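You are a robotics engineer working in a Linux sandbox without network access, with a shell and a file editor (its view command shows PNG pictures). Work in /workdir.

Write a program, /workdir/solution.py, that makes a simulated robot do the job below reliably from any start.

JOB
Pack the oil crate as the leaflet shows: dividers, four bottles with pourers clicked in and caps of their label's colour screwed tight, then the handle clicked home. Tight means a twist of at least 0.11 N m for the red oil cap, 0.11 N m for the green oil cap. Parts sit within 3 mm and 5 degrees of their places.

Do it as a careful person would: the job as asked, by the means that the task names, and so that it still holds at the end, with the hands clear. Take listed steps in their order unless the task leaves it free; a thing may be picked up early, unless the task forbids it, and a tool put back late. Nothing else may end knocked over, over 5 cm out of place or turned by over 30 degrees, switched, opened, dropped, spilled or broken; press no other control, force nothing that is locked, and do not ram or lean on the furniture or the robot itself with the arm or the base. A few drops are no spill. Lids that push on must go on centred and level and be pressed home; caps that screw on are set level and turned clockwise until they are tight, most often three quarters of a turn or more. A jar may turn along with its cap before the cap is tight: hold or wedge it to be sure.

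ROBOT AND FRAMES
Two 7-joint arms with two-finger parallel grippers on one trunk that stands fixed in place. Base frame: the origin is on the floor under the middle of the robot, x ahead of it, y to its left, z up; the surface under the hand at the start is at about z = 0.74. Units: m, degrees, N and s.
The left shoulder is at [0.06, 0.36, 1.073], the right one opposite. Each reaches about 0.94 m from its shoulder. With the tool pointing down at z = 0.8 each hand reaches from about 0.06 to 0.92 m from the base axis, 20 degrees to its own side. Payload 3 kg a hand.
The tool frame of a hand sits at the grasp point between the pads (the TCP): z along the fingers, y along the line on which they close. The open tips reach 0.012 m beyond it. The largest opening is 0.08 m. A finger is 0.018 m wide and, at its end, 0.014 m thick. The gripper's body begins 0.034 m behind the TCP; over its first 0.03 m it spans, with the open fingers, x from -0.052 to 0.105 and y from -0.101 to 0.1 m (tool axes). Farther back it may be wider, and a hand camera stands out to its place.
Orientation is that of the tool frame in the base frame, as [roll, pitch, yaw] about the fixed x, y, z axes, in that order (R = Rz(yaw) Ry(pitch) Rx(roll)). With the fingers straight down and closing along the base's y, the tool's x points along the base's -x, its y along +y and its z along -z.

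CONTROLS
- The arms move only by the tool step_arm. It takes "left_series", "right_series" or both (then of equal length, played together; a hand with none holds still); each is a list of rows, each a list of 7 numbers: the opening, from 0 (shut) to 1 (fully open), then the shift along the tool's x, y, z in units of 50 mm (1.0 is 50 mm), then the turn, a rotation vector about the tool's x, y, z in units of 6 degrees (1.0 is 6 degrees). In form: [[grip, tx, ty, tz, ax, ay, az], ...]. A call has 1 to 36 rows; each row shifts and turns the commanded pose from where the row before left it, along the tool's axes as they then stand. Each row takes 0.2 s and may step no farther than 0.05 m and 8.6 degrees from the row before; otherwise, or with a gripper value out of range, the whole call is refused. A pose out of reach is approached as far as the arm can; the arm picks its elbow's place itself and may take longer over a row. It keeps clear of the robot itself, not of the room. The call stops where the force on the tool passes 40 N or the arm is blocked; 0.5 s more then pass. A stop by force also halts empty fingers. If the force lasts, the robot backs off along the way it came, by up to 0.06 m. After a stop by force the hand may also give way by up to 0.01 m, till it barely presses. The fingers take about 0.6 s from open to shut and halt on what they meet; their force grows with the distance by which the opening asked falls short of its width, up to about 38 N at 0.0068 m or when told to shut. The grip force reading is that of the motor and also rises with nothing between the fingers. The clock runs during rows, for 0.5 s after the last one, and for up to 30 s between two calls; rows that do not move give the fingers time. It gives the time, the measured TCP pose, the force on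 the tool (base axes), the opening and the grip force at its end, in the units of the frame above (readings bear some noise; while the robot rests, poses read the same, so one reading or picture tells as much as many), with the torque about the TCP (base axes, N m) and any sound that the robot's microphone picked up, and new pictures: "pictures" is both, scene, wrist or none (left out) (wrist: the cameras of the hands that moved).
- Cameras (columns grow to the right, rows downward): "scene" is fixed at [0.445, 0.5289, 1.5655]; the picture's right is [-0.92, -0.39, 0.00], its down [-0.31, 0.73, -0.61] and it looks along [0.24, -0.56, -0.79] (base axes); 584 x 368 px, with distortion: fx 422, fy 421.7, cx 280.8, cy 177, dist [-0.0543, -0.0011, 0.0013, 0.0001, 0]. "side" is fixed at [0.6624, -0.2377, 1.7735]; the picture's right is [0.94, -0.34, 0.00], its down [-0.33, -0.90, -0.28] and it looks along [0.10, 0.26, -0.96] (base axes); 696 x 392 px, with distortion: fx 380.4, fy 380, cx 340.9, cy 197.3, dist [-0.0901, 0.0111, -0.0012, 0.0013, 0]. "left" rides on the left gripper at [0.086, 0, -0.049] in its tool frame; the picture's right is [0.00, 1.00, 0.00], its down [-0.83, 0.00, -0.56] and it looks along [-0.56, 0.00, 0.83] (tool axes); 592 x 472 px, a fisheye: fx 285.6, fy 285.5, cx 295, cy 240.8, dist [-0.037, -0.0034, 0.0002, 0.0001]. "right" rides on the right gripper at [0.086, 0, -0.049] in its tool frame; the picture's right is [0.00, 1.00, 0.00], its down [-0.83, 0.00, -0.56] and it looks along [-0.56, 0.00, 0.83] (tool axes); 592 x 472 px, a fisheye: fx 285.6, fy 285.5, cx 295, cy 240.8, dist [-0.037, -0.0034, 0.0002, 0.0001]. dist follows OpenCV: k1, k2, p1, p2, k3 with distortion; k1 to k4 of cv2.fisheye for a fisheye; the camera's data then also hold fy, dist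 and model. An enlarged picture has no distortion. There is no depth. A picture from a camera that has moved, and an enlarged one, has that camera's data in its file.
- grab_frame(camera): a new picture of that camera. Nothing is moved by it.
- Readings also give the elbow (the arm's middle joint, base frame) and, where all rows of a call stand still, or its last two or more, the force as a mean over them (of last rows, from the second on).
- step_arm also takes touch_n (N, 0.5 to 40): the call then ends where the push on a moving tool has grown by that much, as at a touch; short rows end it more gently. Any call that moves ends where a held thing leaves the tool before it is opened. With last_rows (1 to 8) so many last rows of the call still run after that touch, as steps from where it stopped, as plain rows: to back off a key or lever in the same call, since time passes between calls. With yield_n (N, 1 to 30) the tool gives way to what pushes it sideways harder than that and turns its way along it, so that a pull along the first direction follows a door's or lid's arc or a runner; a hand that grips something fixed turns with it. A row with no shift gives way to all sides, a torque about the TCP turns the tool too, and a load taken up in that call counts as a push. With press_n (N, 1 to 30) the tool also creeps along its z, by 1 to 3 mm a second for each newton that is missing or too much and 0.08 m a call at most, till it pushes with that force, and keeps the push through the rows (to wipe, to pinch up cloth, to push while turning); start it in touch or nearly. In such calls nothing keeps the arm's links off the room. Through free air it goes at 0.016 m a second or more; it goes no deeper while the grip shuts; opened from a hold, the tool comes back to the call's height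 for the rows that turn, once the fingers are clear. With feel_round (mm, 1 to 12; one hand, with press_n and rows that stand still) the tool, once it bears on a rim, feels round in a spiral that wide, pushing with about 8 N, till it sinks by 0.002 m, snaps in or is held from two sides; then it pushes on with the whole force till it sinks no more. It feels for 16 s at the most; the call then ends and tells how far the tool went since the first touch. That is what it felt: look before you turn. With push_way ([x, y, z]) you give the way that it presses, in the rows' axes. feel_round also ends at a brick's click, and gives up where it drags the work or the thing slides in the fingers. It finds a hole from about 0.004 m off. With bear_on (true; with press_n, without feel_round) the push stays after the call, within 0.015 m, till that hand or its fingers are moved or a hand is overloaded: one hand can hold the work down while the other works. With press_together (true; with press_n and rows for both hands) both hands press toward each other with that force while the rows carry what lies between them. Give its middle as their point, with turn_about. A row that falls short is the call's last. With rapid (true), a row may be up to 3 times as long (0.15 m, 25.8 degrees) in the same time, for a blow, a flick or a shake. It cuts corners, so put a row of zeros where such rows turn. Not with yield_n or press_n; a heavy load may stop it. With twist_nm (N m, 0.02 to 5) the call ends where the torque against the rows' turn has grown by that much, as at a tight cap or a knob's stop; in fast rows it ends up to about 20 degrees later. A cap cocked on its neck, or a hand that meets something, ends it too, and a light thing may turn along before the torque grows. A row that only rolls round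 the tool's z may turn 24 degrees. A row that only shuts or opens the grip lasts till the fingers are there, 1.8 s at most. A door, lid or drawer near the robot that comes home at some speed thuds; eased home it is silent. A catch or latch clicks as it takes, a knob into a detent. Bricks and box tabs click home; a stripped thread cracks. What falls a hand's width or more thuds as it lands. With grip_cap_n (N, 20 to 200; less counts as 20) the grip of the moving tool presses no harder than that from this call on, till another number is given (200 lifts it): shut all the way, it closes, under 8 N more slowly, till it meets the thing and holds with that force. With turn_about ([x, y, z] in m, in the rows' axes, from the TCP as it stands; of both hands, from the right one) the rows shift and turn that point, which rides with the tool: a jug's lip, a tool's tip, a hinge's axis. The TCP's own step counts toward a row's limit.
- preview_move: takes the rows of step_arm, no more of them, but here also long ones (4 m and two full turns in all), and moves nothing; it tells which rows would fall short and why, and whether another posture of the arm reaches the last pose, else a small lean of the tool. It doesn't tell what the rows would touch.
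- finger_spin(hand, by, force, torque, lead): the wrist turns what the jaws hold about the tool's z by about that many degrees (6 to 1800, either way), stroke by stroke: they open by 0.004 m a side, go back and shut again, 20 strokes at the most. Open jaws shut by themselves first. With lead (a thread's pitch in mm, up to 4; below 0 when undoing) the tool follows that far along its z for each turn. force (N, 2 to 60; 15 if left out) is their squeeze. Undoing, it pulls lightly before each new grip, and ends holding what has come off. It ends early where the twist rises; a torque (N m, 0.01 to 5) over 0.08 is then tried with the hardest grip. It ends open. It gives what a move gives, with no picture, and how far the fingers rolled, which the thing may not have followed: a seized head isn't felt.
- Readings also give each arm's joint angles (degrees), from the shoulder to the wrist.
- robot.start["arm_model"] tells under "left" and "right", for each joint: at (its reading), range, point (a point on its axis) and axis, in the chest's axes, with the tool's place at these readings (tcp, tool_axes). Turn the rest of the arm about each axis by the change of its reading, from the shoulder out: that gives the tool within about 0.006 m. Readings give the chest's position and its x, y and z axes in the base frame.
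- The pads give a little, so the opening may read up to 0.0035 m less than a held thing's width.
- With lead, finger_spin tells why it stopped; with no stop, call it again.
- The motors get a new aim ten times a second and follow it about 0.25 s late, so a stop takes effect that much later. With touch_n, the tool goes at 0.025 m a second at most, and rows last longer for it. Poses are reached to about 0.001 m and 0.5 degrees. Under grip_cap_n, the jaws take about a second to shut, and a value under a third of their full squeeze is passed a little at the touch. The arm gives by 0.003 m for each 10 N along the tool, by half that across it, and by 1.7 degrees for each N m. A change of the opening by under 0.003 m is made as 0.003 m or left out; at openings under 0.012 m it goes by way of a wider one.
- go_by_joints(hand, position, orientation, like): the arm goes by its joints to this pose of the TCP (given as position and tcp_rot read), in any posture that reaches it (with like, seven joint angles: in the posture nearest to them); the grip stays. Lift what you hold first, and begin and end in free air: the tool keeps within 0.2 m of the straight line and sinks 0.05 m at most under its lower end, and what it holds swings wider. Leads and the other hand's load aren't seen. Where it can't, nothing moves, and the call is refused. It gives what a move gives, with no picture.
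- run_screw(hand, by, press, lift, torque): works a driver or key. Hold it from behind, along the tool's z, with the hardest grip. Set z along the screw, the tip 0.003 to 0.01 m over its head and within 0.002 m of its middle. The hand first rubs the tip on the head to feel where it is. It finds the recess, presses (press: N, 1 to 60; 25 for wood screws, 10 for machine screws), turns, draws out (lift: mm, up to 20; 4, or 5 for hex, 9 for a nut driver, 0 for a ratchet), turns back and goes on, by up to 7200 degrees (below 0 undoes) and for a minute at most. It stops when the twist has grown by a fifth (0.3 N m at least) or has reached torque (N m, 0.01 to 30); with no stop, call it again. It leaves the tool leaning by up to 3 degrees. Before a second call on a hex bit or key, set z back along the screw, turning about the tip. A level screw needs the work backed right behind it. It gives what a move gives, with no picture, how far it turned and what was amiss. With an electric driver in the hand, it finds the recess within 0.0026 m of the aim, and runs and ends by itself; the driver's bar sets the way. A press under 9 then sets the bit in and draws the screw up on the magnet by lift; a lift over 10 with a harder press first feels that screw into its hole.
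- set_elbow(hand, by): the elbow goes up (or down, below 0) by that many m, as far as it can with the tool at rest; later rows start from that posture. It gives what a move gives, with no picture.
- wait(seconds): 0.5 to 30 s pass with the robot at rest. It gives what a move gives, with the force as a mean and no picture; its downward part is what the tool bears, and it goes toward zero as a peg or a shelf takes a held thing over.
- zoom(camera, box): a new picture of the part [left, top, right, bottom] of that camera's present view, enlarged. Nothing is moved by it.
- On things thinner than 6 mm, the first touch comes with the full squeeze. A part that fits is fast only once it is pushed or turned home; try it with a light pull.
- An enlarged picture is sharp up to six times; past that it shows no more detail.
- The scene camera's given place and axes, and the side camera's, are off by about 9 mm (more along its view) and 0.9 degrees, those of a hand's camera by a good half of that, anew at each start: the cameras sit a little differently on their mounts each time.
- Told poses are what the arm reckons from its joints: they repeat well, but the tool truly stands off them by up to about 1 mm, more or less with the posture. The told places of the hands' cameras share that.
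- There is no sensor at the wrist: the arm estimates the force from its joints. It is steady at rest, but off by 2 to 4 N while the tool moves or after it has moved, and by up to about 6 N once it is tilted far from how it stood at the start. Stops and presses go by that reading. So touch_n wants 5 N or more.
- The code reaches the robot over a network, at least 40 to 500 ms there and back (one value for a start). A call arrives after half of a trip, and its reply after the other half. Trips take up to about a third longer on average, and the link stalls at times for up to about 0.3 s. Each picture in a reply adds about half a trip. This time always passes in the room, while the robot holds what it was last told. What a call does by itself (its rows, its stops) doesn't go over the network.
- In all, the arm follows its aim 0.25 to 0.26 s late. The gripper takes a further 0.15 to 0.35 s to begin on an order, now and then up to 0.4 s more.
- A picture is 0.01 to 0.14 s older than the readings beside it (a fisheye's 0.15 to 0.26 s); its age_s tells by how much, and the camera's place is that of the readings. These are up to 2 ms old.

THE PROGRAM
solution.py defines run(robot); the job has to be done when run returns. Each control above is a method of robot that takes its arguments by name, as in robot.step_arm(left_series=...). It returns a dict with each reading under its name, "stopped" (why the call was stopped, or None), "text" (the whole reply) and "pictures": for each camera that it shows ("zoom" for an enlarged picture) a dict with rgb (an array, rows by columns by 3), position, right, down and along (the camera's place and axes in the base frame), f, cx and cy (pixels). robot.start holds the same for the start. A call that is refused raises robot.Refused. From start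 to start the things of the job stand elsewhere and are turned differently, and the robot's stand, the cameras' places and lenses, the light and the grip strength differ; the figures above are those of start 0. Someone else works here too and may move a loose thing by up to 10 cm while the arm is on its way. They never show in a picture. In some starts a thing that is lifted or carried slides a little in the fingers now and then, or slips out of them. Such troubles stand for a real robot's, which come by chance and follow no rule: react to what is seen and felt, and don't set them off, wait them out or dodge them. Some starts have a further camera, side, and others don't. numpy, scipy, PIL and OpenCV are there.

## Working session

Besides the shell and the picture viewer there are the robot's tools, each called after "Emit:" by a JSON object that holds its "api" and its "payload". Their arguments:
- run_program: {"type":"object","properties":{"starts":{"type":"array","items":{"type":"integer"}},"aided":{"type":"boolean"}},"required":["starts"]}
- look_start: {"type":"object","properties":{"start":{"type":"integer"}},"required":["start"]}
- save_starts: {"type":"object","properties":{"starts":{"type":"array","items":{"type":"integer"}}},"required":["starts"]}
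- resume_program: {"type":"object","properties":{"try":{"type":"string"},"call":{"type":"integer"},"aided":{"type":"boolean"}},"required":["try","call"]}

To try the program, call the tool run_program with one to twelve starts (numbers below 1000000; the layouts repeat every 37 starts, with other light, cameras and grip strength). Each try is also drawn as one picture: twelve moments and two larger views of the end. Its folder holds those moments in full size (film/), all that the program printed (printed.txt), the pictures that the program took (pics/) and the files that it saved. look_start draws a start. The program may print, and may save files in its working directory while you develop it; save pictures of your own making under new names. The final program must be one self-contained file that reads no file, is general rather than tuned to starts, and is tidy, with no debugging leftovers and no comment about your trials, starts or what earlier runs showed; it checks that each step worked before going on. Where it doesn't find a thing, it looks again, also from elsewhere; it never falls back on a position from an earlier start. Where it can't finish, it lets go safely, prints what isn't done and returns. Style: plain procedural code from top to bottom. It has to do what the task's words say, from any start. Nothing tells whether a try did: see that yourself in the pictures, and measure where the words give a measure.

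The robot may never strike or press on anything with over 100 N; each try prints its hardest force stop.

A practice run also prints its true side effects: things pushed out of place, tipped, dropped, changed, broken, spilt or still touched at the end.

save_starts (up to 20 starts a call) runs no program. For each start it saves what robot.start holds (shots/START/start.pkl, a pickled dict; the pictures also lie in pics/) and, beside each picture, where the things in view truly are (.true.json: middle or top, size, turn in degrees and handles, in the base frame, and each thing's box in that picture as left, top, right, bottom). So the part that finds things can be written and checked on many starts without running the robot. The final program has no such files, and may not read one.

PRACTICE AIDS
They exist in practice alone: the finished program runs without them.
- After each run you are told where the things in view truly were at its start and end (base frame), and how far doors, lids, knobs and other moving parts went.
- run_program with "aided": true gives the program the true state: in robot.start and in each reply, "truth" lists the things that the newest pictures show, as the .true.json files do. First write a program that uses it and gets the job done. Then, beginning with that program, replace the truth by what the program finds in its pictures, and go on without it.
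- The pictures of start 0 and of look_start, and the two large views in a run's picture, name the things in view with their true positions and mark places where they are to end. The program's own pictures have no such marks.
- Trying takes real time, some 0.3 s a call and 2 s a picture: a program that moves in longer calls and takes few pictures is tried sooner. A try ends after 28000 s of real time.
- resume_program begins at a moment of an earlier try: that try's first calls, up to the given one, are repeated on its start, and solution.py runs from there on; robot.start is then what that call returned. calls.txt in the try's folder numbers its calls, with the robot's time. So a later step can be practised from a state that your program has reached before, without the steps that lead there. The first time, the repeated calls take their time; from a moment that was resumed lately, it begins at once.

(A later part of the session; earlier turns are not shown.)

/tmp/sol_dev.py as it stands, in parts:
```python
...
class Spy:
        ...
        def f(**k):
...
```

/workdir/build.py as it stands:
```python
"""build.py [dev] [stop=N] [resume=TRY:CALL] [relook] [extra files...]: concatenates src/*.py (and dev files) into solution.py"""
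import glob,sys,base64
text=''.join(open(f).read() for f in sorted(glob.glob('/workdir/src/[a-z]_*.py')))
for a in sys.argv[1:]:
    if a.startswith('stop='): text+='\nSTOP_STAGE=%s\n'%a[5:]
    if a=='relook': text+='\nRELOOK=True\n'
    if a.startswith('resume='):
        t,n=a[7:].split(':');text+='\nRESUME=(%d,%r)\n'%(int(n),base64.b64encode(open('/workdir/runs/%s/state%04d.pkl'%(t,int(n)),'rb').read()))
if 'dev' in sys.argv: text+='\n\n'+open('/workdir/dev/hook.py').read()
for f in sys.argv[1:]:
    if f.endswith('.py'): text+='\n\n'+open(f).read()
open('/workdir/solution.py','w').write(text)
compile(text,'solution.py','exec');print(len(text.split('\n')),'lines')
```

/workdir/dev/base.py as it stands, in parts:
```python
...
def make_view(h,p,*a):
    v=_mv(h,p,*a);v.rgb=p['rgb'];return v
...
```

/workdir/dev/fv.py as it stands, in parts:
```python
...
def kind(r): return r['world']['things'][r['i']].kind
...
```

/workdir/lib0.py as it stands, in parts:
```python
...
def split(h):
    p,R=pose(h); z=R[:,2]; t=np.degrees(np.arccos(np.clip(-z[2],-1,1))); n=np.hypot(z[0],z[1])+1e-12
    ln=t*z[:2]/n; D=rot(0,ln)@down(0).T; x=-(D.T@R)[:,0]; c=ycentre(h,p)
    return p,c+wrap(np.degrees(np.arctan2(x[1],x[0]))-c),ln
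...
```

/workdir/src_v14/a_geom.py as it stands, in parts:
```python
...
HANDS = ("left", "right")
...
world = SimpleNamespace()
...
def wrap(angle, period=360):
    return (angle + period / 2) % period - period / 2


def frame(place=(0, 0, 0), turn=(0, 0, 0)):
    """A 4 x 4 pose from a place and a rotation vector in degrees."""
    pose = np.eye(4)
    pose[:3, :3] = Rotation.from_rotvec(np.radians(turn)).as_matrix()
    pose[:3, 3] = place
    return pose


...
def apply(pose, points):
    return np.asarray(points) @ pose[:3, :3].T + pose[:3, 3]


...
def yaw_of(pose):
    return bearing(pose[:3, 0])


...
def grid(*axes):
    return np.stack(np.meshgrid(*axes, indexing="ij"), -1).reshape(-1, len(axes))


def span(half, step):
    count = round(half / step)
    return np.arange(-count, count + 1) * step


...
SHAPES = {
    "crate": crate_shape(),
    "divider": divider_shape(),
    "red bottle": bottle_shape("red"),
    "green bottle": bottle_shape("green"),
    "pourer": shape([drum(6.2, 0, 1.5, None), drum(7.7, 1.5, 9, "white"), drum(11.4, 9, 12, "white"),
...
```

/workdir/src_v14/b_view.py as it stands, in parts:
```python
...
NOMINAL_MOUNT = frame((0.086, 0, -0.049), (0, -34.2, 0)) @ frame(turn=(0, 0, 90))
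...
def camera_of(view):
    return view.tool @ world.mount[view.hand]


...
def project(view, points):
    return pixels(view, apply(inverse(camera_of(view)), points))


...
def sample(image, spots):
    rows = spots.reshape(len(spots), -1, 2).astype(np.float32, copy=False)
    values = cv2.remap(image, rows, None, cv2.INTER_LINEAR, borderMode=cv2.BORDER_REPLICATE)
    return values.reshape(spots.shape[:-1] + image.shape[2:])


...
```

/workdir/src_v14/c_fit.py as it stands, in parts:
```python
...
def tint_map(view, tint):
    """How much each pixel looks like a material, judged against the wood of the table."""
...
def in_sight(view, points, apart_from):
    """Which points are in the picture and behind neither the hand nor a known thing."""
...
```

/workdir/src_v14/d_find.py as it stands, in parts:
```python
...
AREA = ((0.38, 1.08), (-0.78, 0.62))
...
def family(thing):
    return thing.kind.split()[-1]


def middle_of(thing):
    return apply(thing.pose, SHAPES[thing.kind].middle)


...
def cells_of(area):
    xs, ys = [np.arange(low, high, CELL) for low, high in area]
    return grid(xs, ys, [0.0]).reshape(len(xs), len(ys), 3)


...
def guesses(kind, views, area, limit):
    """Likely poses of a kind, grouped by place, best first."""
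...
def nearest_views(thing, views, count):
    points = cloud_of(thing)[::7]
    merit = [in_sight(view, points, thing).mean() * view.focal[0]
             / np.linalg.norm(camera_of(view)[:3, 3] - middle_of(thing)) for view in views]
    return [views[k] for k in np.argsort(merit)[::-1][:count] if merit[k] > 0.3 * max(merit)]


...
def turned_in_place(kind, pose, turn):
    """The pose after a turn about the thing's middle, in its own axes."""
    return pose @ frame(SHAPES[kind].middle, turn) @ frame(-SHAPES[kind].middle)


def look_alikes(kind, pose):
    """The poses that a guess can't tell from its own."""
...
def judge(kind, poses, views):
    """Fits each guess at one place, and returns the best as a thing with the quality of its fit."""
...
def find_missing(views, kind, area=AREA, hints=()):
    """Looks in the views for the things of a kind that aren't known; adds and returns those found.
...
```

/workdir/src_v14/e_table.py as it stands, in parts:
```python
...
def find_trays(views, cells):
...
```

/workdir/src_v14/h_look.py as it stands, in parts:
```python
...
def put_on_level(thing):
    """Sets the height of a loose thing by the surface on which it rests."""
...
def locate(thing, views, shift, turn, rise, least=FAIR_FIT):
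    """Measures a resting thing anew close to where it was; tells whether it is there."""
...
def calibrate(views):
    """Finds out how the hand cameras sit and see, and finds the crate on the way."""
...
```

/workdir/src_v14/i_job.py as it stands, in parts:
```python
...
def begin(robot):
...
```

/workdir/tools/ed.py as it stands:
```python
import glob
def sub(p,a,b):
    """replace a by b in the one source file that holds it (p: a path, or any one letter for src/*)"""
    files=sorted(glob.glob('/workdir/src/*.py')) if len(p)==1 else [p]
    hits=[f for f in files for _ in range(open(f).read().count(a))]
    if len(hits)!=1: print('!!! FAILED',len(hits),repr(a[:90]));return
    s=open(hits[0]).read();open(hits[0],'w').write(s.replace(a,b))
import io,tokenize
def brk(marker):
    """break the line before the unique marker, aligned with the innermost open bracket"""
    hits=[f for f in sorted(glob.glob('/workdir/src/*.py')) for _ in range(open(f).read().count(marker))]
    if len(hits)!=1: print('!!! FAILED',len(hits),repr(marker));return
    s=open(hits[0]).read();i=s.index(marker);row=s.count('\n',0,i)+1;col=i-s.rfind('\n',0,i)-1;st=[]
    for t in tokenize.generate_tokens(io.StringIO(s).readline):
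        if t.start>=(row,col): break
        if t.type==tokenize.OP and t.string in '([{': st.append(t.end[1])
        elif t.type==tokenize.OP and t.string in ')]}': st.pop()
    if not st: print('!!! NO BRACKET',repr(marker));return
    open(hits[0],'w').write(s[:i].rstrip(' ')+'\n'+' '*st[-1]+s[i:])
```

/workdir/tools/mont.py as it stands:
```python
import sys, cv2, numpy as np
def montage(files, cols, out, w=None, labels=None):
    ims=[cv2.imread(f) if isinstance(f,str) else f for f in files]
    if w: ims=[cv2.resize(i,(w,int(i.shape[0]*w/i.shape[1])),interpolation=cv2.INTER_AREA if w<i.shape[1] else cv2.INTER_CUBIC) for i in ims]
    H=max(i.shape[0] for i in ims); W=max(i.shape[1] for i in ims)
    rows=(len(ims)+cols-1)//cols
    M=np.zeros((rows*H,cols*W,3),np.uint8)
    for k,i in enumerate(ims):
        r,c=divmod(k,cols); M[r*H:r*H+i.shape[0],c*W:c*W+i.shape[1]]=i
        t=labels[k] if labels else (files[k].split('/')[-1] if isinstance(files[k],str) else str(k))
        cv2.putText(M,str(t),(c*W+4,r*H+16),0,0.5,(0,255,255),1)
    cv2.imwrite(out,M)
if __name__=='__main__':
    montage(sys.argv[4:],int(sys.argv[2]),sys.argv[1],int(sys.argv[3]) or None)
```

```bash
cd /workdir && cat dev/base.py; sed -n '1013,1035p;1176,1190p' solution.py; cat dev/hook.py | head -80; ls runs | grep -E '^0(5[7-9]|6[0-9]|7[0-9]|8[01])_' | cut -c1-3 | uniq -c | tr '\n' ' '; ls shots | wc -l
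```

```text
import sys,pickle,time,glob
sys.path.insert(0,'/workdir/tools')
from mont import montage
for f in sorted(glob.glob('/workdir/src/[a-z]_*.py')): exec(compile(open(f).read(),f,'exec'))
np.set_printoptions(linewidth=200,suppress=True,precision=3)
SS=[0,1,2,3,4,6,7,8,9,10,11,12]
_mv=make_view
def make_view(h,p,*a):
    v=_mv(h,p,*a);v.rgb=p['rgb'];return v
def kind_of(t):
    n=t['name']
    if 'divider' in n: return 'divider'
    return {'oil gift crate':'crate','sesame oil bottle':'red bottle','perilla oil bottle':'green bottle','oil pourer':'pourer','red oil cap':'red cap','green oil cap':'green cap','crate handle':'handle'}[n]
def true_things(T):
    out={}
    for t in T:
        k=kind_of(t);out[k,tuple(t['centre'])]=SimpleNamespace(kind=k,pose=upright(*t['centre'][:2],t['foot_top_z'][0],t['yaw']),tilt=t['tilt'],packed=False,centre=np.array(t['centre']),state='loose',holder=None)
        if k=='divider' and t['tilt']>170: o=out[k,tuple(t['centre'])];o.pose=o.pose@resting(k,(180,0,0))
    return list(out.values())
def survey_set(s):
    d=pickle.load(open(f'/workdir/runs/014_start{s}/survey.pkl','rb'))
    return [make_view(v[0],v[1],v[2],.08) for v in d['views']],true_things(d['truth'][-16:] if 0 else d['truth']),d
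def bgr(v,g=.8): return (255*(v.rgb[...,::-1]/255.)**g).astype(np.uint8).copy()
def dots(im,uv,col=(255,0,255),r=14):
    for u in uv:
        if abs(u).max()<2000: cv2.circle(im,(int(u[0]*16),int(u[1]*16)),r,col,-1,cv2.LINE_AA,4)
    return im
def quick_setup(s,views):
    MS=pickle.load(open('/workdir/dev/ms.pkl','rb'));world.mount={};world.wood={}
    G=grid(np.arange(.58,.9,.01),np.arange(-.5,.45,.01),[.74])
    for h in HANDS:
        m=MS[s,h];M=frame(turn=np.degrees(m[3:]))@NOMINAL_MOUNT;M[:3,3]=NOMINAL_MOUNT[:3,3]+m[:3];world.mount[h]=M
        c=np.vstack([sample(v.image,project(v,G))[in_picture(v,project(v,G))&~behind_hand(v,G)] for v in views if v.hand==h]);k=(c[:,0]>4.65)&(c[:,2]>.12)&(c[:,2]<.5)&(c[:,1]>0)&(c[:,1]<.3);world.wood[h]=np.median(c[k],0)

def calib(views,T=None):
    world.mount={h:NOMINAL_MOUNT.copy() for h in HANDS};world.wood={h:np.zeros(3,np.float32) for h in HANDS};world.things=[];q=[]
    for h in HANDS:
        vs=[v for v in views if v.hand==h];q.append(calibrate_on_fingers(h,vs));measure_wood(h,vs)
    return q
def overlay(v,t,size=None,out=300):
    pose=pose_in(t,v);e=outline(v,t,pose);rel=inverse(camera_of(v))@pose
    if len(e.points)<3: return np.zeros((out,out,3),np.uint8)
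    off,w,n=nearest_edge(e,rel,1.5);uv=pixels(v,apply(rel,e.points));good=w*ramp(abs(off),2,1)
    c=(uv.min(0)+uv.max(0))/2;h=size or np.ptp(uv,axis=0).max()/2+12;k=out/2/h
    im=cv2.warpAffine(bgr(v),np.array([[k,0,out/2-k*c[0]],[0,k,out/2-k*c[1]]]),(out,out),flags=cv2.INTER_CUBIC);u=(uv-c)*k+out/2
    dots(im,u[good>.5],(255,255,0));dots(im,u[good<=.5],(255,0,255));return im
def full_calib(views):
    q=calib(views);c=[judge('crate',p,views) for p in guesses('crate',views,AREA,1)][0][0];world.crate=c;world.things=[c]
    for h in HANDS: calibrate_on_crate(h,[v for v in views if v.hand==h])
    c.pose,_=fit_resting(c,nearest_views(c,views,4),0,2)

def call(control, **arguments):
    """Uses one of the robot's controls, keeps its readings, and notices when a held thing is gone."""
    reply = getattr(world.robot, control)(**arguments)
    world.reading.update(reply)
    for hand in HANDS:
        moved = hand + "_series" in arguments or arguments.get("hand") == hand
        if moved and (ended_early(reply) or "press_n" in arguments or control != "step_arm"):
            world.aim[hand] = tool_of(hand)
    for hand in HANDS:
        thing = held_by(hand)
        if thing:
            relocate(thing, tool_of(hand) @ thing.grip)
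            if width_of(hand) < 0.5 * world.held_width[hand]:
                thing.holder = None
                if thing is not world.crate:
                    forget(thing)
                    world.dropped.append(Thing(thing.kind, thing.origin))
                raise Trouble(f"the {thing.kind} slipped out of the {hand} hand")
    return reply


def tool_pose(place, yaw, lean=(0, 0, 0)):


def look(hand, *goals):
    """Moves through the poses, if any, and takes a picture at rest."""
    return view_from(hand, move(hand, *goals, pictures="wrist")["pictures"][hand])


def enlarge(view, points):
    """A new, enlarged picture of these points from where the view was taken."""
    spots, size = project(view, points), vec(*view.image.shape[1::-1])
    half = np.clip(np.ptp(spots, axis=0).max() / 2 + 12, 140, 200)
    middle = np.clip((spots.min(0) + spots.max(0)) / 2, half, size - half)
    box = [int(value) for value in (*(middle - half), *(middle + half))]
    return view_from(view.hand, call("zoom", camera=view.hand, box=box)["pictures"]["zoom"])

# ======== dev hook ========
import pickle,copy,time,traceback,base64
np.set_printoptions(linewidth=220,suppress=True,precision=2)
DEV=SimpleNamespace(n=0,truth={},fits=[],stop=globals().get('STOP_STAGE',9),last=None,t0=time.process_time(),aided=False,events=[],qs=[])
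KINDS={'oil gift crate':'crate','slotted divider':'divider','sesame oil bottle':'red bottle','perilla oil bottle':'green bottle','oil pourer':'pourer','red oil cap':'red cap','green oil cap':'green cap','crate handle':'handle'}
def log(*a):
    with open('log.txt','a') as f: print('%d %.0fs'%(DEV.n,world.reading.get('clock',0)),*a,file=f)
def extra(r): return [l[:150].replace('hand out of reach, approached as far as the arm can','SHORT') for l in r['text'].split('\n') if 'out of reach' in l or not l.startswith(('clock','left_','right_','chest','left joints','right joints','left ','right ','stops so far'))]
def nearest_truth(kind,p):
    c=[t for t in (DEV.last or []) if KINDS.get(t['name'])==kind]
    return min(c,key=lambda t:np.linalg.norm(t['centre']-p)) if c else None
def err(thing):
    t=nearest_truth(thing.kind,middle_of(thing))
    if not t: return ''
    return 'err %s yaw %.1f tilt %.1f/%s'%(((middle_of(thing)-t['centre'])*1e3).round(1),0 if is_round(thing) else wrap(yaw_of(thing.pose)-t['yaw'],180),tilt_of(thing.pose),t['tilt'])
class Spy:
    def __init__(s,r): s.r=r;s.start=r.start;s.Refused=r.Refused
    def __getattr__(s,name):
        def f(**k):
            r=getattr(s.r,name)(**k);DEV.n+=1
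            if r.get('pictures'):
                for c,p in r['pictures'].items(): p['ref']=(int(p['rgb'][::7,::7].astype(int).sum()),c)
                if 'truth' in r and name!='zoom': DEV.last=r['truth']
            DEV.text=r.get('text','')
            if name!='preview_move':
                h='left' if 'left_series' in k or k.get('hand')=='left' else 'right'
                e=extra(r);o={a:b for a,b in k.items() if 'series' not in a and a not in('pictures','camera','box')}
                if (e or o) and h+'_position' in r: world.reading['clock']=r['clock'];log('   ',h[0],name if name!='step_arm' else '',o,r[h+'_position'],r[h+'_tcp_rot'],'F',r[h+'_wrist_force'],'w',r[h+'_gripper_width'],*(['T',r[h+'_torque']] if 'twist_nm' in k or name=='finger_spin' else []),[x.replace('the force on the tool changed by as much as was asked','TOUCH').split('; the commanded')[0] for x in e])
            return r
        return f
_make_view=make_view
def make_view(hand,picture,place,width):
    v=_make_view(hand,picture,place,width);v.ref=(picture.get('ref'),hand,list(place),width);return v
def snapshot(): return copy.deepcopy({k:(v if k!='things' else v) for k,v in vars(world).items() if k not in('robot','reading')})
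def plain(o,memo):
    if id(o) in memo: return memo[id(o)]
    if isinstance(o,(Thing,SimpleNamespace)):
        n=memo[id(o)]=SimpleNamespace();n.__dict__.update({k:plain(v,memo) for k,v in vars(o).items()});n.is_thing=isinstance(o,Thing);return n
    if isinstance(o,list): return [plain(x,memo) for x in o]
    if isinstance(o,dict): return {k:plain(v,memo) for k,v in o.items()}
    return o.copy() if isinstance(o,(np.ndarray,set)) else o
def unplain(o,memo):
    if id(o) in memo: return memo[id(o)]
    if isinstance(o,SimpleNamespace):
        n=memo[id(o)]=Thing(None,None) if o.is_thing else SimpleNamespace();n.__dict__.update({k:unplain(v,memo) for k,v in vars(o).items() if k!='is_thing'});return n
    if isinstance(o,list): return [unplain(x,memo) for x in o]
    if isinstance(o,dict): return {k:unplain(v,memo) for k,v in o.items()}
    return o
def state(light=False): return plain({k:v for k,v in vars(world).items() if k not in(('robot','reading','room','fixtures') if light else ('robot','reading'))},{})
_fit_pose=fit_pose
def fit_pose(thing,views,ranges,spreads,pivot=None):
    r=_fit_pose(thing,views,ranges,spreads,pivot);DEV.q=r[1:];DEV.qs.append(r[1:])
    if thing in world.things and len(views)<=2 and len(DEV.qs)<3:
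        with open('fits.pkl','ab') as f: pickle.dump(dict(n=DEV.n,world=state(True),i=world.things.index(thing),views=[v.ref for v in views],args=(ranges,spreads,pivot),result=r,truth=DEV.last),f)
    return r
_locate=locate
def locate(thing,views,*a,**k):
    p=thing.pose.copy();DEV.q=(0,0);DEV.qs=[];ok=_locate(thing,views,*a,**k)
    if len(views)<=2 or not ok: log('  locate',thing.kind,ok,'q %.2f n %d'%max(DEV.qs),'moved',((thing.pose[:3,3]-p[:3,3])*1e3).round(1),err(thing))
    return ok
_measure_grip=measure_grip
def measure_grip(thing,views,*a):
    g=thing.grip.copy();DEV.qs=[];ok=_measure_grip(thing,views,*a);c=thing.grip@inverse(g)
    log('  grip',thing.kind,ok,'q %.2f n %d'%DEV.qs[0],*(['wide %.2f'%max(DEV.qs[1:])[0]] if DEV.qs[1:] else []),'change',(c[:3,3]*1e3).round(1),turn_of(c).round(1),err(thing));return ok
_take=take
def take(plan):
    y,l=angles_of(plan.hand,plan.pick);y2,l2=angles_of(plan.hand,plan.put)
    log('TAKE',plan.hand,plan.thing.kind,plan.pick[:3,3].round(3).tolist(),'yaw %.0f lean %.0f'%(y,np.linalg.norm(l)),'->',getattr(plan,'seat',None) and 'seat' or 'table',plan.put[:3,3].round(3).tolist(),'yaw %.0f lean %.0f cost %.1f'%(y2,np.linalg.norm(l2),plan.cost))
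    _take(plan);log('  width',width_of(plan.hand),'J',plan.hand[0],world.reading[plan.hand+'_joint angles'])
_ease=ease_in
def ease_in(hand,goal,entry,within):
    DEV.w=[];ok=_ease(hand,goal,entry,within);log('  EASE',held_by(hand).kind,ok,'h %.1f'%(height_over(hand,goal)*1e3),'J',hand[0],world.reading[hand+'_joint angles'],'wiggles',DEV.w);return ok
_home=is_home
def is_home(hand,seat):
    ok=_home(hand,seat)
    if not seat.part: log('  COCKED');return ok
    c=nearest_truth('crate',middle_of(world.crate));log('  HOME',seat.kind,ok,((middle_of(seat.part)-apply(seat_pose(seat),SHAPES[seat.kind].middle))*1e3).round(1),c and (c['centre'][:2],c['yaw']));return ok
_wiggle=wiggle
def wiggle(hand):
    z=tool_of(hand)[2,3];_wiggle(hand);DEV.w.append('%.4f>%.1f'%(z,(z-tool_of(hand)[2,3])*1e3))
     10 057      12 058      12 059      12 060       8 061       1 062      12 063       1 064       1 065       2 066       1 067       1 068       8 069      12 070       1 071       1 072      12 073       1 074      12 075      10 076       1 077      12 078      12 079      12 080      12 081 37
```

```bash
cd /workdir && python - <<'E'
import cv2,numpy as np
d='runs/081_start272/pics/'
def sheet(names,out,w=420):
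    ims=[]
    for n in names:
        im=cv2.imread(d+n+'.png');im=cv2.resize(im,(w,int(w*472/592)));cv2.putText(im,n,(4,16),0,0.55,(0,255,255),2);ims.append(im)
    while len(ims)%3: ims.append(ims[0]*0)
    cv2.imwrite(out,np.vstack([np.hstack(ims[i:i+3]) for i in range(0,len(ims),3)]))
sheet(['003_right','005_right','006_right','008_right','009_right','119_right','127_zoom','138_right','146_zoom'],'/tmp/b272.png')
E
```

```text
(no output)
```

View /tmp/b272.png

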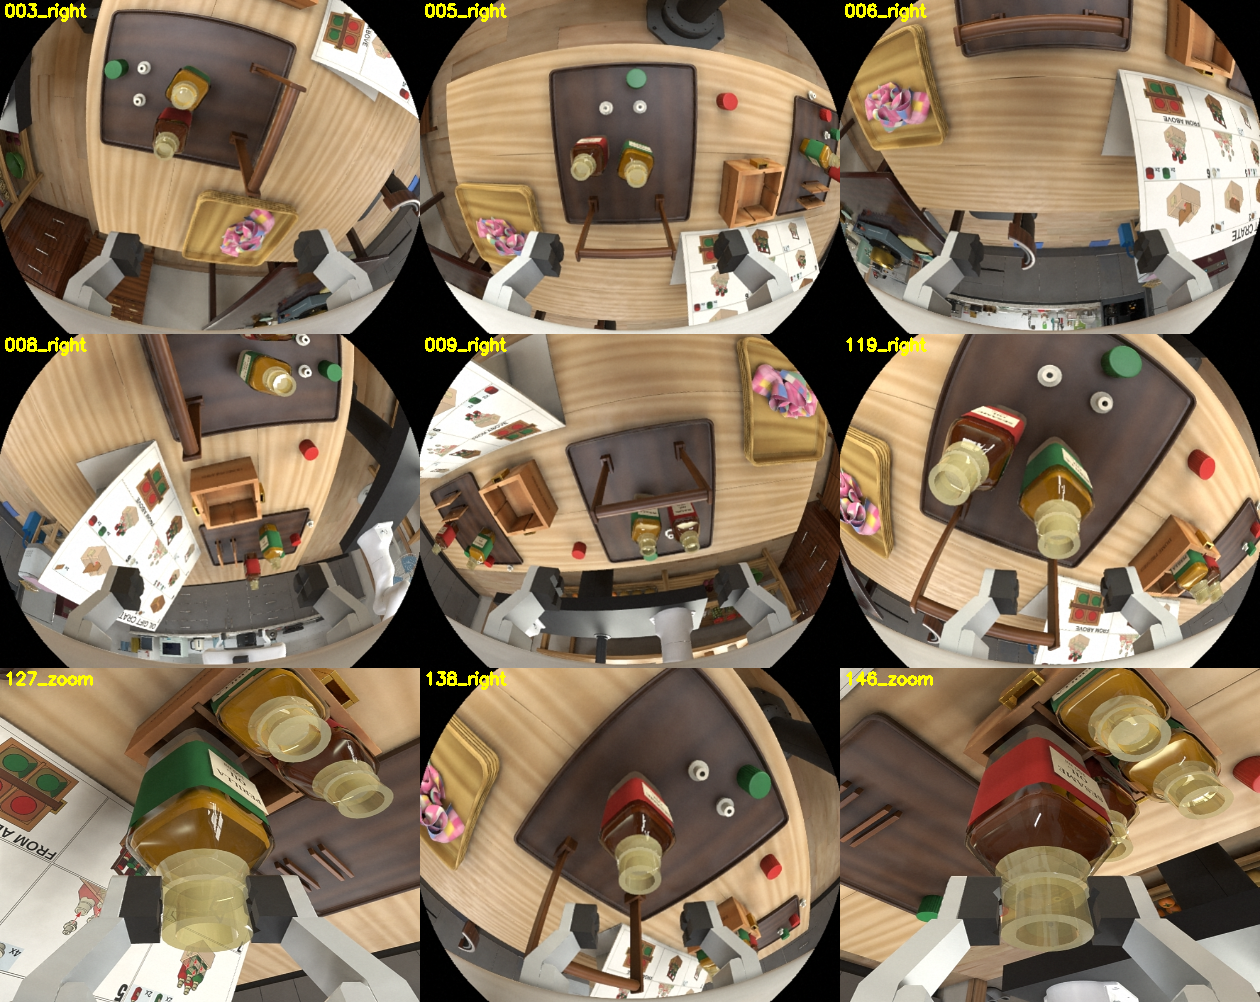

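```bash
cd /workdir && cp -r src src_v14_keep 2>/dev/null; cat runs/081_start272/pics/003_right.json; echo; grep -l "pics" dev/*.py | tr '\n' ' '; echo; cat dev/x16.py | head -40; sed -n '/^def view_from/,/^$/p' solution.py; ls shots | tr '\n' ' '; ls shots/13 shots/13/pics; grep -n "def tell_dividers_apart" src/*.py
```

```text
{"position": [0.6374, -0.2569, 1.0785], "right": [0.9655, 0.2606, -0.002], "down": [0.2166, -0.798, 0.5624], "along": [0.1448, -0.5434, -0.8268], "f": 285.6, "cx": 295.0, "cy": 240.8, "fy": 285.5, "dist": [-0.037, -0.0034, 0.0002, 0.0001], "model": "fisheye", "age_s": 0.234}
dev/fv.py dev/t48.py dev/t60.py 
_pd=push_down
def push_down(hand,goal,within,wiggles=5):
    if not getattr(DEV,'once',0):
        DEV.once=1
        for _ in range(3):
            if _pd(hand,goal,within,5) or height_over(hand,goal)<.021: break
        return True
    return _pd(hand,goal,within,wiggles)
def view_from(hand, picture):
    return make_view(hand, picture, world.reading[hand + "_position"], width_of(hand))

0 1 10 11 12 13 14 15 16 17 18 19 2 20 21 22 23 24 25 26 27 28 29 3 30 31 32 33 34 35 36 4 5 6 7 8 9 shots/13:
pics
start.pkl

shots/13/pics:
000_left.json
000_left.png
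000_left.true.json
000_right.json
000_right.png
000_right.true.json
000_scene.json
000_scene.png
000_scene.true.json
000_side.json
000_side.png
000_side.true.json
src/h_look.py:220:def tell_dividers_apart(views):
```

```bash
cd /workdir && export OMP_NUM_THREADS=1 OPENBLAS_NUM_THREADS=1 && PYTHONPATH=tools python - <<'E'
from ed import sub
sub('h','''def take_stock(views):''','''def find_labels(bottle, views):
    """Gives a bottle a quarter turn if the sides that should bear its white labels are the more coloured ones."""
    patch, tint = grid(span(0.012, 0.006), [0.0233], 0.0555 + span(0.01, 0.005)), SHAPES[bottle.kind].main_tint
    coloured = {0: [0.5] * 10, 90: [0.5] * 10}
    for view, turn in product(nearest_views(bottle, views, 6), (0, 90, 180, 270)):
        side = bottle.pose @ frame(turn=(0, 0, turn))
        points = apply(side, patch)
        to_eye = camera_of(view)[:3, 3] - points.mean(0)
        if to_eye @ side[:3, 1] > 0.2 * np.linalg.norm(to_eye):
            likeness = sample(tint_map(view, tint), project(view, points))
            coloured[turn % 180] += list(likeness[in_sight(view, points, bottle)])
    if np.mean(coloured[0]) > np.mean(coloured[90]) + 0.1:
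        bottle.pose = turned_in_place(bottle.kind, bottle.pose, (0, 0, 90))


def take_stock(views):''')
sub('h','''    for thing in world.things:
        if not thing.seat:
            put_on_level(thing)
    return [kind''','''    for thing in world.things:
        if not thing.seat:
            put_on_level(thing)
            if family(thing) == "bottle":
                find_labels(thing, views)
    return [kind''')
E
cat > dev/lb.py <<'E'
exec(open('/workdir/dev/base.py').read())
import json,os,re
from PIL import Image
def load(d):
    names=sorted(f[:-4] for f in os.listdir(d+'/pics') if f.endswith('.png') and not f.startswith('000') and ('left' in f or 'right' in f))[:10]
    vs=[]
    for n in names:
        p=json.load(open(f'{d}/pics/{n}.json'));p['rgb']=np.array(Image.open(f'{d}/pics/{n}.png').convert('RGB'))
        axes=np.column_stack([p['right'],p['down'],p['along']]);R=axes@NOMINAL_MOUNT[:3,:3].T
        vs.append(make_view(n.split('_')[1],p,np.array(p['position'])-R@NOMINAL_MOUNT[:3,3],.08))
    return vs
def means(bottle,views):
    patch, tint = grid(span(0.012, 0.006), [0.0233], 0.0555 + span(0.01, 0.005)), SHAPES[bottle.kind].main_tint
    coloured = {0: [0.5] * 10, 90: [0.5] * 10}
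    for view, turn in product(nearest_views(bottle, views, 6), (0, 90, 180, 270)):
        side = bottle.pose @ frame(turn=(0, 0, turn));points = apply(side, patch)
        to_eye = camera_of(view)[:3, 3] - points.mean(0)
        if to_eye @ side[:3, 1] > 0.2 * np.linalg.norm(to_eye):
            likeness = sample(tint_map(view, tint), project(view, points))
            coloured[turn % 180] += list(likeness[in_sight(view, points, bottle)])
    return np.mean(coloured[0]),np.mean(coloured[90]),len(coloured[0])-10,len(coloured[90])-10
for d in sys.argv[1:]:
    s=int(d.split('start')[1]);views=load(d)
    T=[t for f in glob.glob(f'/workdir/shots/{s%37}/pics/*.true.json') for t in (lambda j:j if isinstance(j,list) else j.get('things',[]))(json.load(open(f))) if 'bottle' in t['name']]
    begin(SimpleNamespace(start={h+k:v for h in HANDS for k,v in (('_position',[.5,0,1]),('_tcp_rot',[180,0,180]))}))
    calibrate(views);world.trays=find_trays(views,cells_of(AREA))
    for k in ('red bottle','green bottle','handle'): find_missing(views,k)
    out=[]
    for b in world.things:
        if family(b)=='bottle':
            t=min(T,key=lambda t:np.linalg.norm(t['centre']-middle_of(b)));m=means(b,views);y0=wrap(yaw_of(b.pose)-t['yaw'],180)
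            find_labels(b,views);y1=wrap(yaw_of(b.pose)-t['yaw'],180)
            out.append('%s d%.0f %.2f/%.2f n%d/%d %.0f>%.0f'%(b.kind[0],1e3*np.linalg.norm(t['centre']-middle_of(b)),*m,y0,y1))
    print(s,' | '.join(out),flush=True)
E
time python dev/lb.py runs/081_start272 && (python dev/lb.py runs/081_* runs/080_* runs/079_* > /tmp/lb1.txt 2>&1 &) ; python build.py dev stop=2
```

```text
272 r d1 0.06/0.95 n100/100 1>1 | r d1 0.14/0.86 n25/25 1>1 | g d2 0.05/0.93 n100/100 -0>-0 | g d1 0.10/0.92 n39/50 1>1
2618 lines
real	0m13.194s
user	0m13.482s
sys	0m0.515s
```

```bash
cd /workdir && export OMP_NUM_THREADS=1 OPENBLAS_NUM_THREADS=1 && cat > dev/lb2.py <<'E'
import sys
args=sys.argv[1:];sys.argv=sys.argv[:1]
exec(open('/workdir/dev/lb.py').read())
views=load(args[0])
for w in (0.08,0.0799,0.0797):
    for v in views: v.width=w;v.maps={}
    begin(SimpleNamespace(start={h+k:v for h in HANDS for k,v in (('_position',[.5,0,1]),('_tcp_rot',[180,0,180]))}))
    calibrate(views);world.trays=find_trays(views,cells_of(AREA));locate(world.crate, nearest_views(world.crate, views, 4), 0.008, 8, 0.002)
    find_missing(views,'red bottle')
    for poses in guesses('green bottle',views,AREA,2):
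        print(w,poses[0][:2,3],[(round(yaw_of(t.pose)),round(q,3)) for t,q in (judge('green bottle',[a],views) for p in poses for a in look_alikes('green bottle',p)) if t])
E
python dev/lb2.py runs/081_start272; cat /tmp/lb1.txt
```

```text
0.08 [0.594 0.118] [(59, np.float64(0.599)), (116, np.float64(0.391)), (153, np.float64(0.502)), (-141, np.float64(0.452))]
0.08 [ 0.62  -0.316] [(163, np.float64(0.596)), (-178, np.float64(0.502)), (-108, np.float64(0.598)), (-66, np.float64(0.423))]
0.0799 [0.594 0.118] [(59, np.float64(0.6)), (115, np.float64(0.391)), (153, np.float64(0.502)), (-141, np.float64(0.452))]
0.0799 [ 0.62  -0.316] [(163, np.float64(0.595)), (-178, np.float64(0.5)), (-108, np.float64(0.598)), (-66, np.float64(0.426))]
0.0797 [0.594 0.118] [(59, np.float64(0.604)), (113, np.float64(0.397)), (153, np.float64(0.503)), (-141, np.float64(0.449))]
0.0797 [ 0.62  -0.316] [(163, np.float64(0.595)), (-178, np.float64(0.5)), (-108, np.float64(0.598)), (-69, np.float64(0.426))]
266 r d1 0.08/0.92 n49/50 0>0 | r d1 0.14/0.94 n25/75 -1>-1 | g d1 0.06/0.94 n75/75 0>0 | g d0 0.09/0.92 n56/50 0>0
```

Emit:
{"api": "run_program", "payload": {"starts": [275], "aided": true}}

```text
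start 275: the program ran to its end; ended at 229 s after 88 calls; force stops 0; side effects: none; picture: runs/082_start275/film.png
truly, at the start (base frame, m): oil gift crate middle [0.792, -0.115, 0.773], turned -22.0 degrees; slotted divider middle [0.785, 0.15, 0.773], turned -88.0 degrees; slotted divider middle [0.83, 0.152, 0.773], turned -88.0 degrees; sesame oil bottle middle [0.708, 0.197, 0.809], turned -88.0 degrees; sesame oil bottle middle [0.651, -0.346, 0.809], turned 94.0 degrees; perilla oil bottle middle [0.737, 0.074, 0.809], turned -65.0 degrees; perilla oil bottle middle [0.759, -0.4, 0.809], turned -118.0 degrees; oil pourer middle [0.567, -0.012, 0.751], turned 78.0 degrees; red oil cap middle [0.651, 0.06, 0.76], turned -146.0 degrees; oil pourer middle [0.65, -0.403, 0.756], turned -90.0 degrees; red oil cap middle [0.71, -0.323, 0.76], turned 25.0 degrees; oil pourer middle [0.626, 0.146, 0.756], turned -13.0 degrees; green oil cap middle [0.621, 0.218, 0.76], turned 57.0 degrees; oil pourer middle [0.624, -0.23, 0.751], turned 47.0 degrees; green oil cap middle [0.612, -0.522, 0.755], turned 46.0 degrees; crate handle middle [0.83, -0.375, 0.825], turned -90.0 degrees
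truly, at the end (base frame, m): oil gift crate middle [0.616, -0.116, 0.773], turned 0.0 degrees; slotted divider middle [0.616, -0.116, 0.776], turned 0.0 degrees; slotted divider middle [0.616, -0.116, 0.776], turned -90.0 degrees; sesame oil bottle middle [0.71, 0.307, 0.804], turned -80.0 degrees; sesame oil bottle middle [0.651, -0.346, 0.809], turned 94.0 degrees; perilla oil bottle middle [0.737, 0.074, 0.809], turned -65.0 degrees; perilla oil bottle middle [0.759, -0.4, 0.809], turned -118.0 degrees; oil pourer middle [0.567, -0.012, 0.751], turned 78.0 degrees; red oil cap middle [0.651, 0.06, 0.76], turned -146.0 degrees; oil pourer middle [0.65, -0.403, 0.756], turned -90.0 degrees; red oil cap middle [0.71, -0.323, 0.76], turned 25.0 degrees; oil pourer middle [0.626, 0.146, 0.756], turned -13.0 degrees; green oil cap middle [0.62, 0.218, 0.76], turned 57.0 degrees; oil pourer middle [0.624, -0.23, 0.751], turned 47.0 degrees; green oil cap middle [0.612, -0.522, 0.755], turned 46.0 degrees; crate handle middle [0.83, -0.375, 0.825], turned -90.0 degrees
Trouble: the crate slipped out of the right hand.
VERDICT 15 13
```

```bash
cd /workdir && cat > solution.py <<'E'
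def run(robot):
    s = robot.start
    print({k: s[k] for k in ("left_position", "left_tcp_rot", "left_wrist_force", "left_gripper_width", "stopped") if k in s})
    r = robot.grab_frame(camera="scene")
    robot.grab_frame(camera="side")
    for t in r["truth"]:
        if "divider" in t["name"] or "bottle" in t["name"]:
            print(t["name"], t["centre"], t["yaw"], t["tilt"])
E
sed -n '/^def route_down/,/^def laid_flat\|^def sunk/p' src/*.py | head -40; sed -n '/^def play/,/^def look/p' src/*.py
```

```text
def route_down(hand, goal):
    """Poses that lead to a goal close by: level till over it, then down."""
    return [shifted(goal, max(0, world.aim[hand][2, 3] - goal[2, 3]) * UP), goal]


def skyline(points, spread):
    """A function that tells how far given points lie below the highest of these points within the spread."""
    origin = vec(AREA[0][0] - 0.3, AREA[1][0] - 0.3)
    heights = np.full((260, 400), TRAY, np.float32)

    def cells(places):
        return tuple(np.clip(((places[:, :2] - origin) / 0.005).astype(int), 0, np.array(heights.shape) - 1).T)

    np.maximum.at(heights, cells(points), points[:, 2])
    heights = cv2.dilate(heights, cv2.getStructuringElement(cv2.MORPH_ELLIPSE, (2 * round(spread / 0.005) + 1,) * 2))
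    return lambda places: heights[cells(places)] - places[:, 2]


def route(hand, goal):
    """Poses that lead to the goal: up, across above all that stands between, and down."""
    start, held, depth_of = world.aim[hand], held_by(hand), skyline(obstacles()[0], 0.02)
    body = hand_points(max(width_of(hand), world.opening[hand]), 0.015)
    if held:
        body = np.vstack([body, apply(held.grip, SHAPES[held.kind].cloud) + 0.012 * UP])
    top = max(start[2, 3], goal[2, 3])
    for pose in [start] + steps_between(hand, start, goal, 0.015):
        top = max(top, pose[2, 3] + 0.015 + depth_of(apply(pose, body)).max())
    corners = [shifted(pose, (top - pose[2, 3]) * UP) for pose in (start, goal) if top > pose[2, 3] + 0.001]
    return [within_reach(hand, corner) for corner in corners] + [goal]


def lying_flat(thing):
    """The pose of a fallen part once it has sunk flat on the table."""
    sides = [thing.pose[:3, :3] @ heading(side) for side in range(90, 450, 90 if family(thing) == "bottle" else 180)]
    middle = middle_of(thing)
    pose = frame(middle, turn_between(max(sides, key=lambda side: side[2]), UP)) @ shifted(thing.pose, -middle)
    return shifted(pose, (TABLE - apply(pose, SHAPES[thing.kind].cloud)[:, 2].min()) * UP)


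def slides(thing):
def play(series, pictures="none", **options):
    """Plays rows for one hand or both; returns the last reply."""
    count = max(map(len, series.values()))
    for first in range(0, count, 36):
        parts = {hand: (rows + still(hand, count))[:count][first:first + 36] for hand, rows in series.items()}
        for hand, rows in parts.items():
            for row in np.array(rows):
                world.aim[hand] = world.aim[hand] @ frame(0.05 * row[1:4], 6 * row[4:])
        reply = call("step_arm", **{hand + "_series": rows for hand, rows in parts.items()}, **options,
                     pictures=pictures if first + 36 >= count else "none")
        if reply["stopped"] and not options:
            raise Trouble(f"the arm was stopped: {reply['stopped']}")
        if ended_early(reply):
            break
    return reply


def is_at(hand, goal, place_within, turn_within):
    miss = inverse(tool_of(hand)) @ goal
    return abs(miss[:3, 3]).max() < place_within and abs(turn_of(miss)).max() < turn_within


def move(hand, *goals, stride=0.04, pictures="none"):
    """Moves through the poses and makes sure that the last one is reached.

    Rows are relative, so the aim kept here is drawn halfway toward the reading each time, lest it drift.
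    """
    for attempt in range(3):
        reply = play({hand: rows_through(hand, goals, stride) + still(hand, 2 * (pictures != "none"))}, pictures)
        if not goals or is_at(hand, goals[-1], 0.0025, 1.2):
            drift = inverse(world.aim[hand]) @ tool_of(hand)
            world.aim[hand] = world.aim[hand] @ frame(drift[:3, 3] / 2, turn_of(drift) / 2)
            return reply
        world.aim[hand] = tool_of(hand)
        goals = route_down(hand, goals[-1])[attempt:]
    raise Trouble(f"the {hand} arm doesn't reach its aim")


def move_exactly(hand, goal):
    for _ in range(4):
        move(hand, goal)
        if is_at(hand, goal, 0.0006, 0.35):
            break


def can_reach(hand, *goals):
    poses = poses_through(hand, goals, 0.04)
    rows = rows_along(hand, poses[::-(len(poses) // 36 + 1)][::-1])
    return "short" not in world.robot.preview_move(**{hand + "_series": rows})["text"]


def feel(hand, by, force):
    """Moves slowly till something is touched; tells whether it was."""
    return bool(play({hand: rows_through(hand, [shifted(world.aim[hand], by)], 0.004)}, touch_n=force)["stopped"])


def lift(hand, height):
    play({hand: rows_through(hand, [shifted(world.aim[hand], height * UP)], 0.02)})


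def is_held_up(hand):
    return tool_of(hand)[2, 3] - world.aim[hand][2, 3] > 0.0016


def wiggle(hand):
    """Slides the tool round in a small level spiral and back to its middle."""
    spiral = [shifted(world.aim[hand], 0.000125 * k * heading(40 * k)) for k in (*range(4, 25), 12, 0)]
    play({hand: rows_along(hand, spiral)})


def set_opening(hand, opening):
    world.opening[hand] = min(opening, FULL_OPENING)
    play({hand: still(hand, 1)})


def view_from(hand, picture):
    return make_view(hand, picture, world.reading[hand + "_position"], width_of(hand))


def look(hand, *goals):
```

Emit:
{"api": "resume_program", "payload": {"try": "081_start275", "call": 55, "aided": true}}

```text
start 275: the program ran to its end; ended at 155 s after 2 calls; force stops 0; side effects: oil divider0 is still touched; picture: runs/083_start275/film.png
truly, at the start (base frame, m): oil gift crate middle [0.792, -0.115, 0.773], turned -22.0 degrees; slotted divider middle [0.785, 0.15, 0.773], turned -88.0 degrees; slotted divider middle [0.83, 0.152, 0.773], turned -88.0 degrees; sesame oil bottle middle [0.708, 0.197, 0.809], turned -88.0 degrees; sesame oil bottle middle [0.651, -0.346, 0.809], turned 94.0 degrees; perilla oil bottle middle [0.737, 0.074, 0.809], turned -65.0 degrees; perilla oil bottle middle [0.759, -0.4, 0.809], turned -118.0 degrees; oil pourer middle [0.567, -0.012, 0.751], turned 78.0 degrees; red oil cap middle [0.651, 0.06, 0.76], turned -146.0 degrees; oil pourer middle [0.65, -0.403, 0.756], turned -90.0 degrees; red oil cap middle [0.71, -0.323, 0.76], turned 25.0 degrees; oil pourer middle [0.626, 0.146, 0.756], turned -13.0 degrees; green oil cap middle [0.621, 0.218, 0.76], turned 57.0 degrees; oil pourer middle [0.624, -0.23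, 0.751], turned 47.0 degrees; green oil cap middle [0.612, -0.522, 0.755], turned 46.0 degrees; crate handle middle [0.83, -0.375, 0.825], turned -90.0 degrees
truly, at the end (base frame, m): oil gift crate middle [0.577, -0.119, 0.773], turned 8.0 degrees; slotted divider middle [0.561, -0.122, 0.828], turned -172.0 degrees; slotted divider middle [0.83, 0.152, 0.773], turned -88.0 degrees; sesame oil bottle middle [0.708, 0.197, 0.809], turned -88.0 degrees; sesame oil bottle middle [0.651, -0.346, 0.809], turned 94.0 degrees; perilla oil bottle middle [0.737, 0.074, 0.809], turned -65.0 degrees; perilla oil bottle middle [0.759, -0.4, 0.809], turned -118.0 degrees; oil pourer middle [0.567, -0.012, 0.751], turned 78.0 degrees; red oil cap middle [0.651, 0.06, 0.76], turned -146.0 degrees; oil pourer middle [0.65, -0.403, 0.756], turned -90.0 degrees; red oil cap middle [0.71, -0.323, 0.76], turned 25.0 degrees; oil pourer middle [0.626, 0.146, 0.756], turned -13.0 degrees; green oil cap middle [0.621, 0.218, 0.76], turned 57.0 degrees; oil pourer middle [0.624, -0.23, 0.751], turned 47.0 degrees; green oil cap middle [0.612, -0.522, 0.755], turned 46.0 degrees; crate handle middle [0.83, -0.375, 0.825], turned -90.0 degrees
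{'left_position': [0.573, -0.1212, 0.8717], 'left_tcp_rot': [-180.0, -0.1, 7.6], 'left_wrist_force': [-0.1, -0.7, 0.3], 'left_gripper_width': 0.0038, 'stopped': None}
slotted divider [0.561, -0.122, 0.828] -172.0 49
slotted divider [0.83, 0.152, 0.773] -88.0 180
sesame oil bottle [0.708, 0.197, 0.809] -88.0 0
sesame oil bottle [0.651, -0.346, 0.809] 94.0 0
perilla oil bottle [0.737, 0.074, 0.809] -65.0 0
perilla oil bottle [0.759, -0.4, 0.809] -118.0 0
```

Emit:
{"api": "resume_program", "payload": {"try": "081_start275", "call": 56, "aided": true}}

```text
start 275: the program ran to its end; ended at 159 s after 2 calls; force stops 0; side effects: oil divider0 is still touched; picture: runs/084_start275/film.png
truly, at the start (base frame, m): oil gift crate middle [0.792, -0.115, 0.773], turned -22.0 degrees; slotted divider middle [0.785, 0.15, 0.773], turned -88.0 degrees; slotted divider middle [0.83, 0.152, 0.773], turned -88.0 degrees; sesame oil bottle middle [0.708, 0.197, 0.809], turned -88.0 degrees; sesame oil bottle middle [0.651, -0.346, 0.809], turned 94.0 degrees; perilla oil bottle middle [0.737, 0.074, 0.809], turned -65.0 degrees; perilla oil bottle middle [0.759, -0.4, 0.809], turned -118.0 degrees; oil pourer middle [0.567, -0.012, 0.751], turned 78.0 degrees; red oil cap middle [0.651, 0.06, 0.76], turned -146.0 degrees; oil pourer middle [0.65, -0.403, 0.756], turned -90.0 degrees; red oil cap middle [0.71, -0.323, 0.76], turned 25.0 degrees; oil pourer middle [0.626, 0.146, 0.756], turned -13.0 degrees; green oil cap middle [0.621, 0.218, 0.76], turned 57.0 degrees; oil pourer middle [0.624, -0.23, 0.751], turned 47.0 degrees; green oil cap middle [0.612, -0.522, 0.755], turned 46.0 degrees; crate handle middle [0.83, -0.375, 0.825],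 turned -90.0 degrees
truly, at the end (base frame, m): oil gift crate middle [0.577, -0.119, 0.773], turned 8.0 degrees; slotted divider middle [0.789, 0.117, 0.814], turned -88.0 degrees; slotted divider middle [0.834, 0.152, 0.773], turned -88.0 degrees; sesame oil bottle middle [0.708, 0.197, 0.809], turned -88.0 degrees; sesame oil bottle middle [0.651, -0.346, 0.809], turned 94.0 degrees; perilla oil bottle middle [0.736, 0.139, 0.768], turned 7.0 degrees; perilla oil bottle middle [0.759, -0.4, 0.809], turned -118.0 degrees; oil pourer middle [0.567, -0.012, 0.751], turned 78.0 degrees; red oil cap middle [0.651, 0.06, 0.76], turned -146.0 degrees; oil pourer middle [0.65, -0.403, 0.756], turned -90.0 degrees; red oil cap middle [0.71, -0.323, 0.76], turned 25.0 degrees; oil pourer middle [0.627, 0.146, 0.756], turned -13.0 degrees; green oil cap middle [0.621, 0.218, 0.76], turned 57.0 degrees; oil pourer middle [0.624, -0.23, 0.751], turned 47.0 degrees; green oil cap middle [0.612, -0.522, 0.755], turned 46.0 degrees; crate handle middle [0.83, -0.375, 0.825], turned -90.0 degrees
{'left_position': [0.7879, 0.131, 0.8468], 'left_tcp_rot': [179.3, 0.6, 92.1], 'left_wrist_force': [-0.4, -3.7, 21.9], 'left_gripper_width': 0.0042, 'stopped': None}
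slotted divider [0.789, 0.117, 0.814] -88.0 46
slotted divider [0.834, 0.152, 0.773] -88.0 172
sesame oil bottle [0.708, 0.197, 0.809] -88.0 0
sesame oil bottle [0.651, -0.346, 0.809] 94.0 0
perilla oil bottle [0.736, 0.139, 0.768] 7.0 90
perilla oil bottle [0.759, -0.4, 0.809] -118.0 0
```

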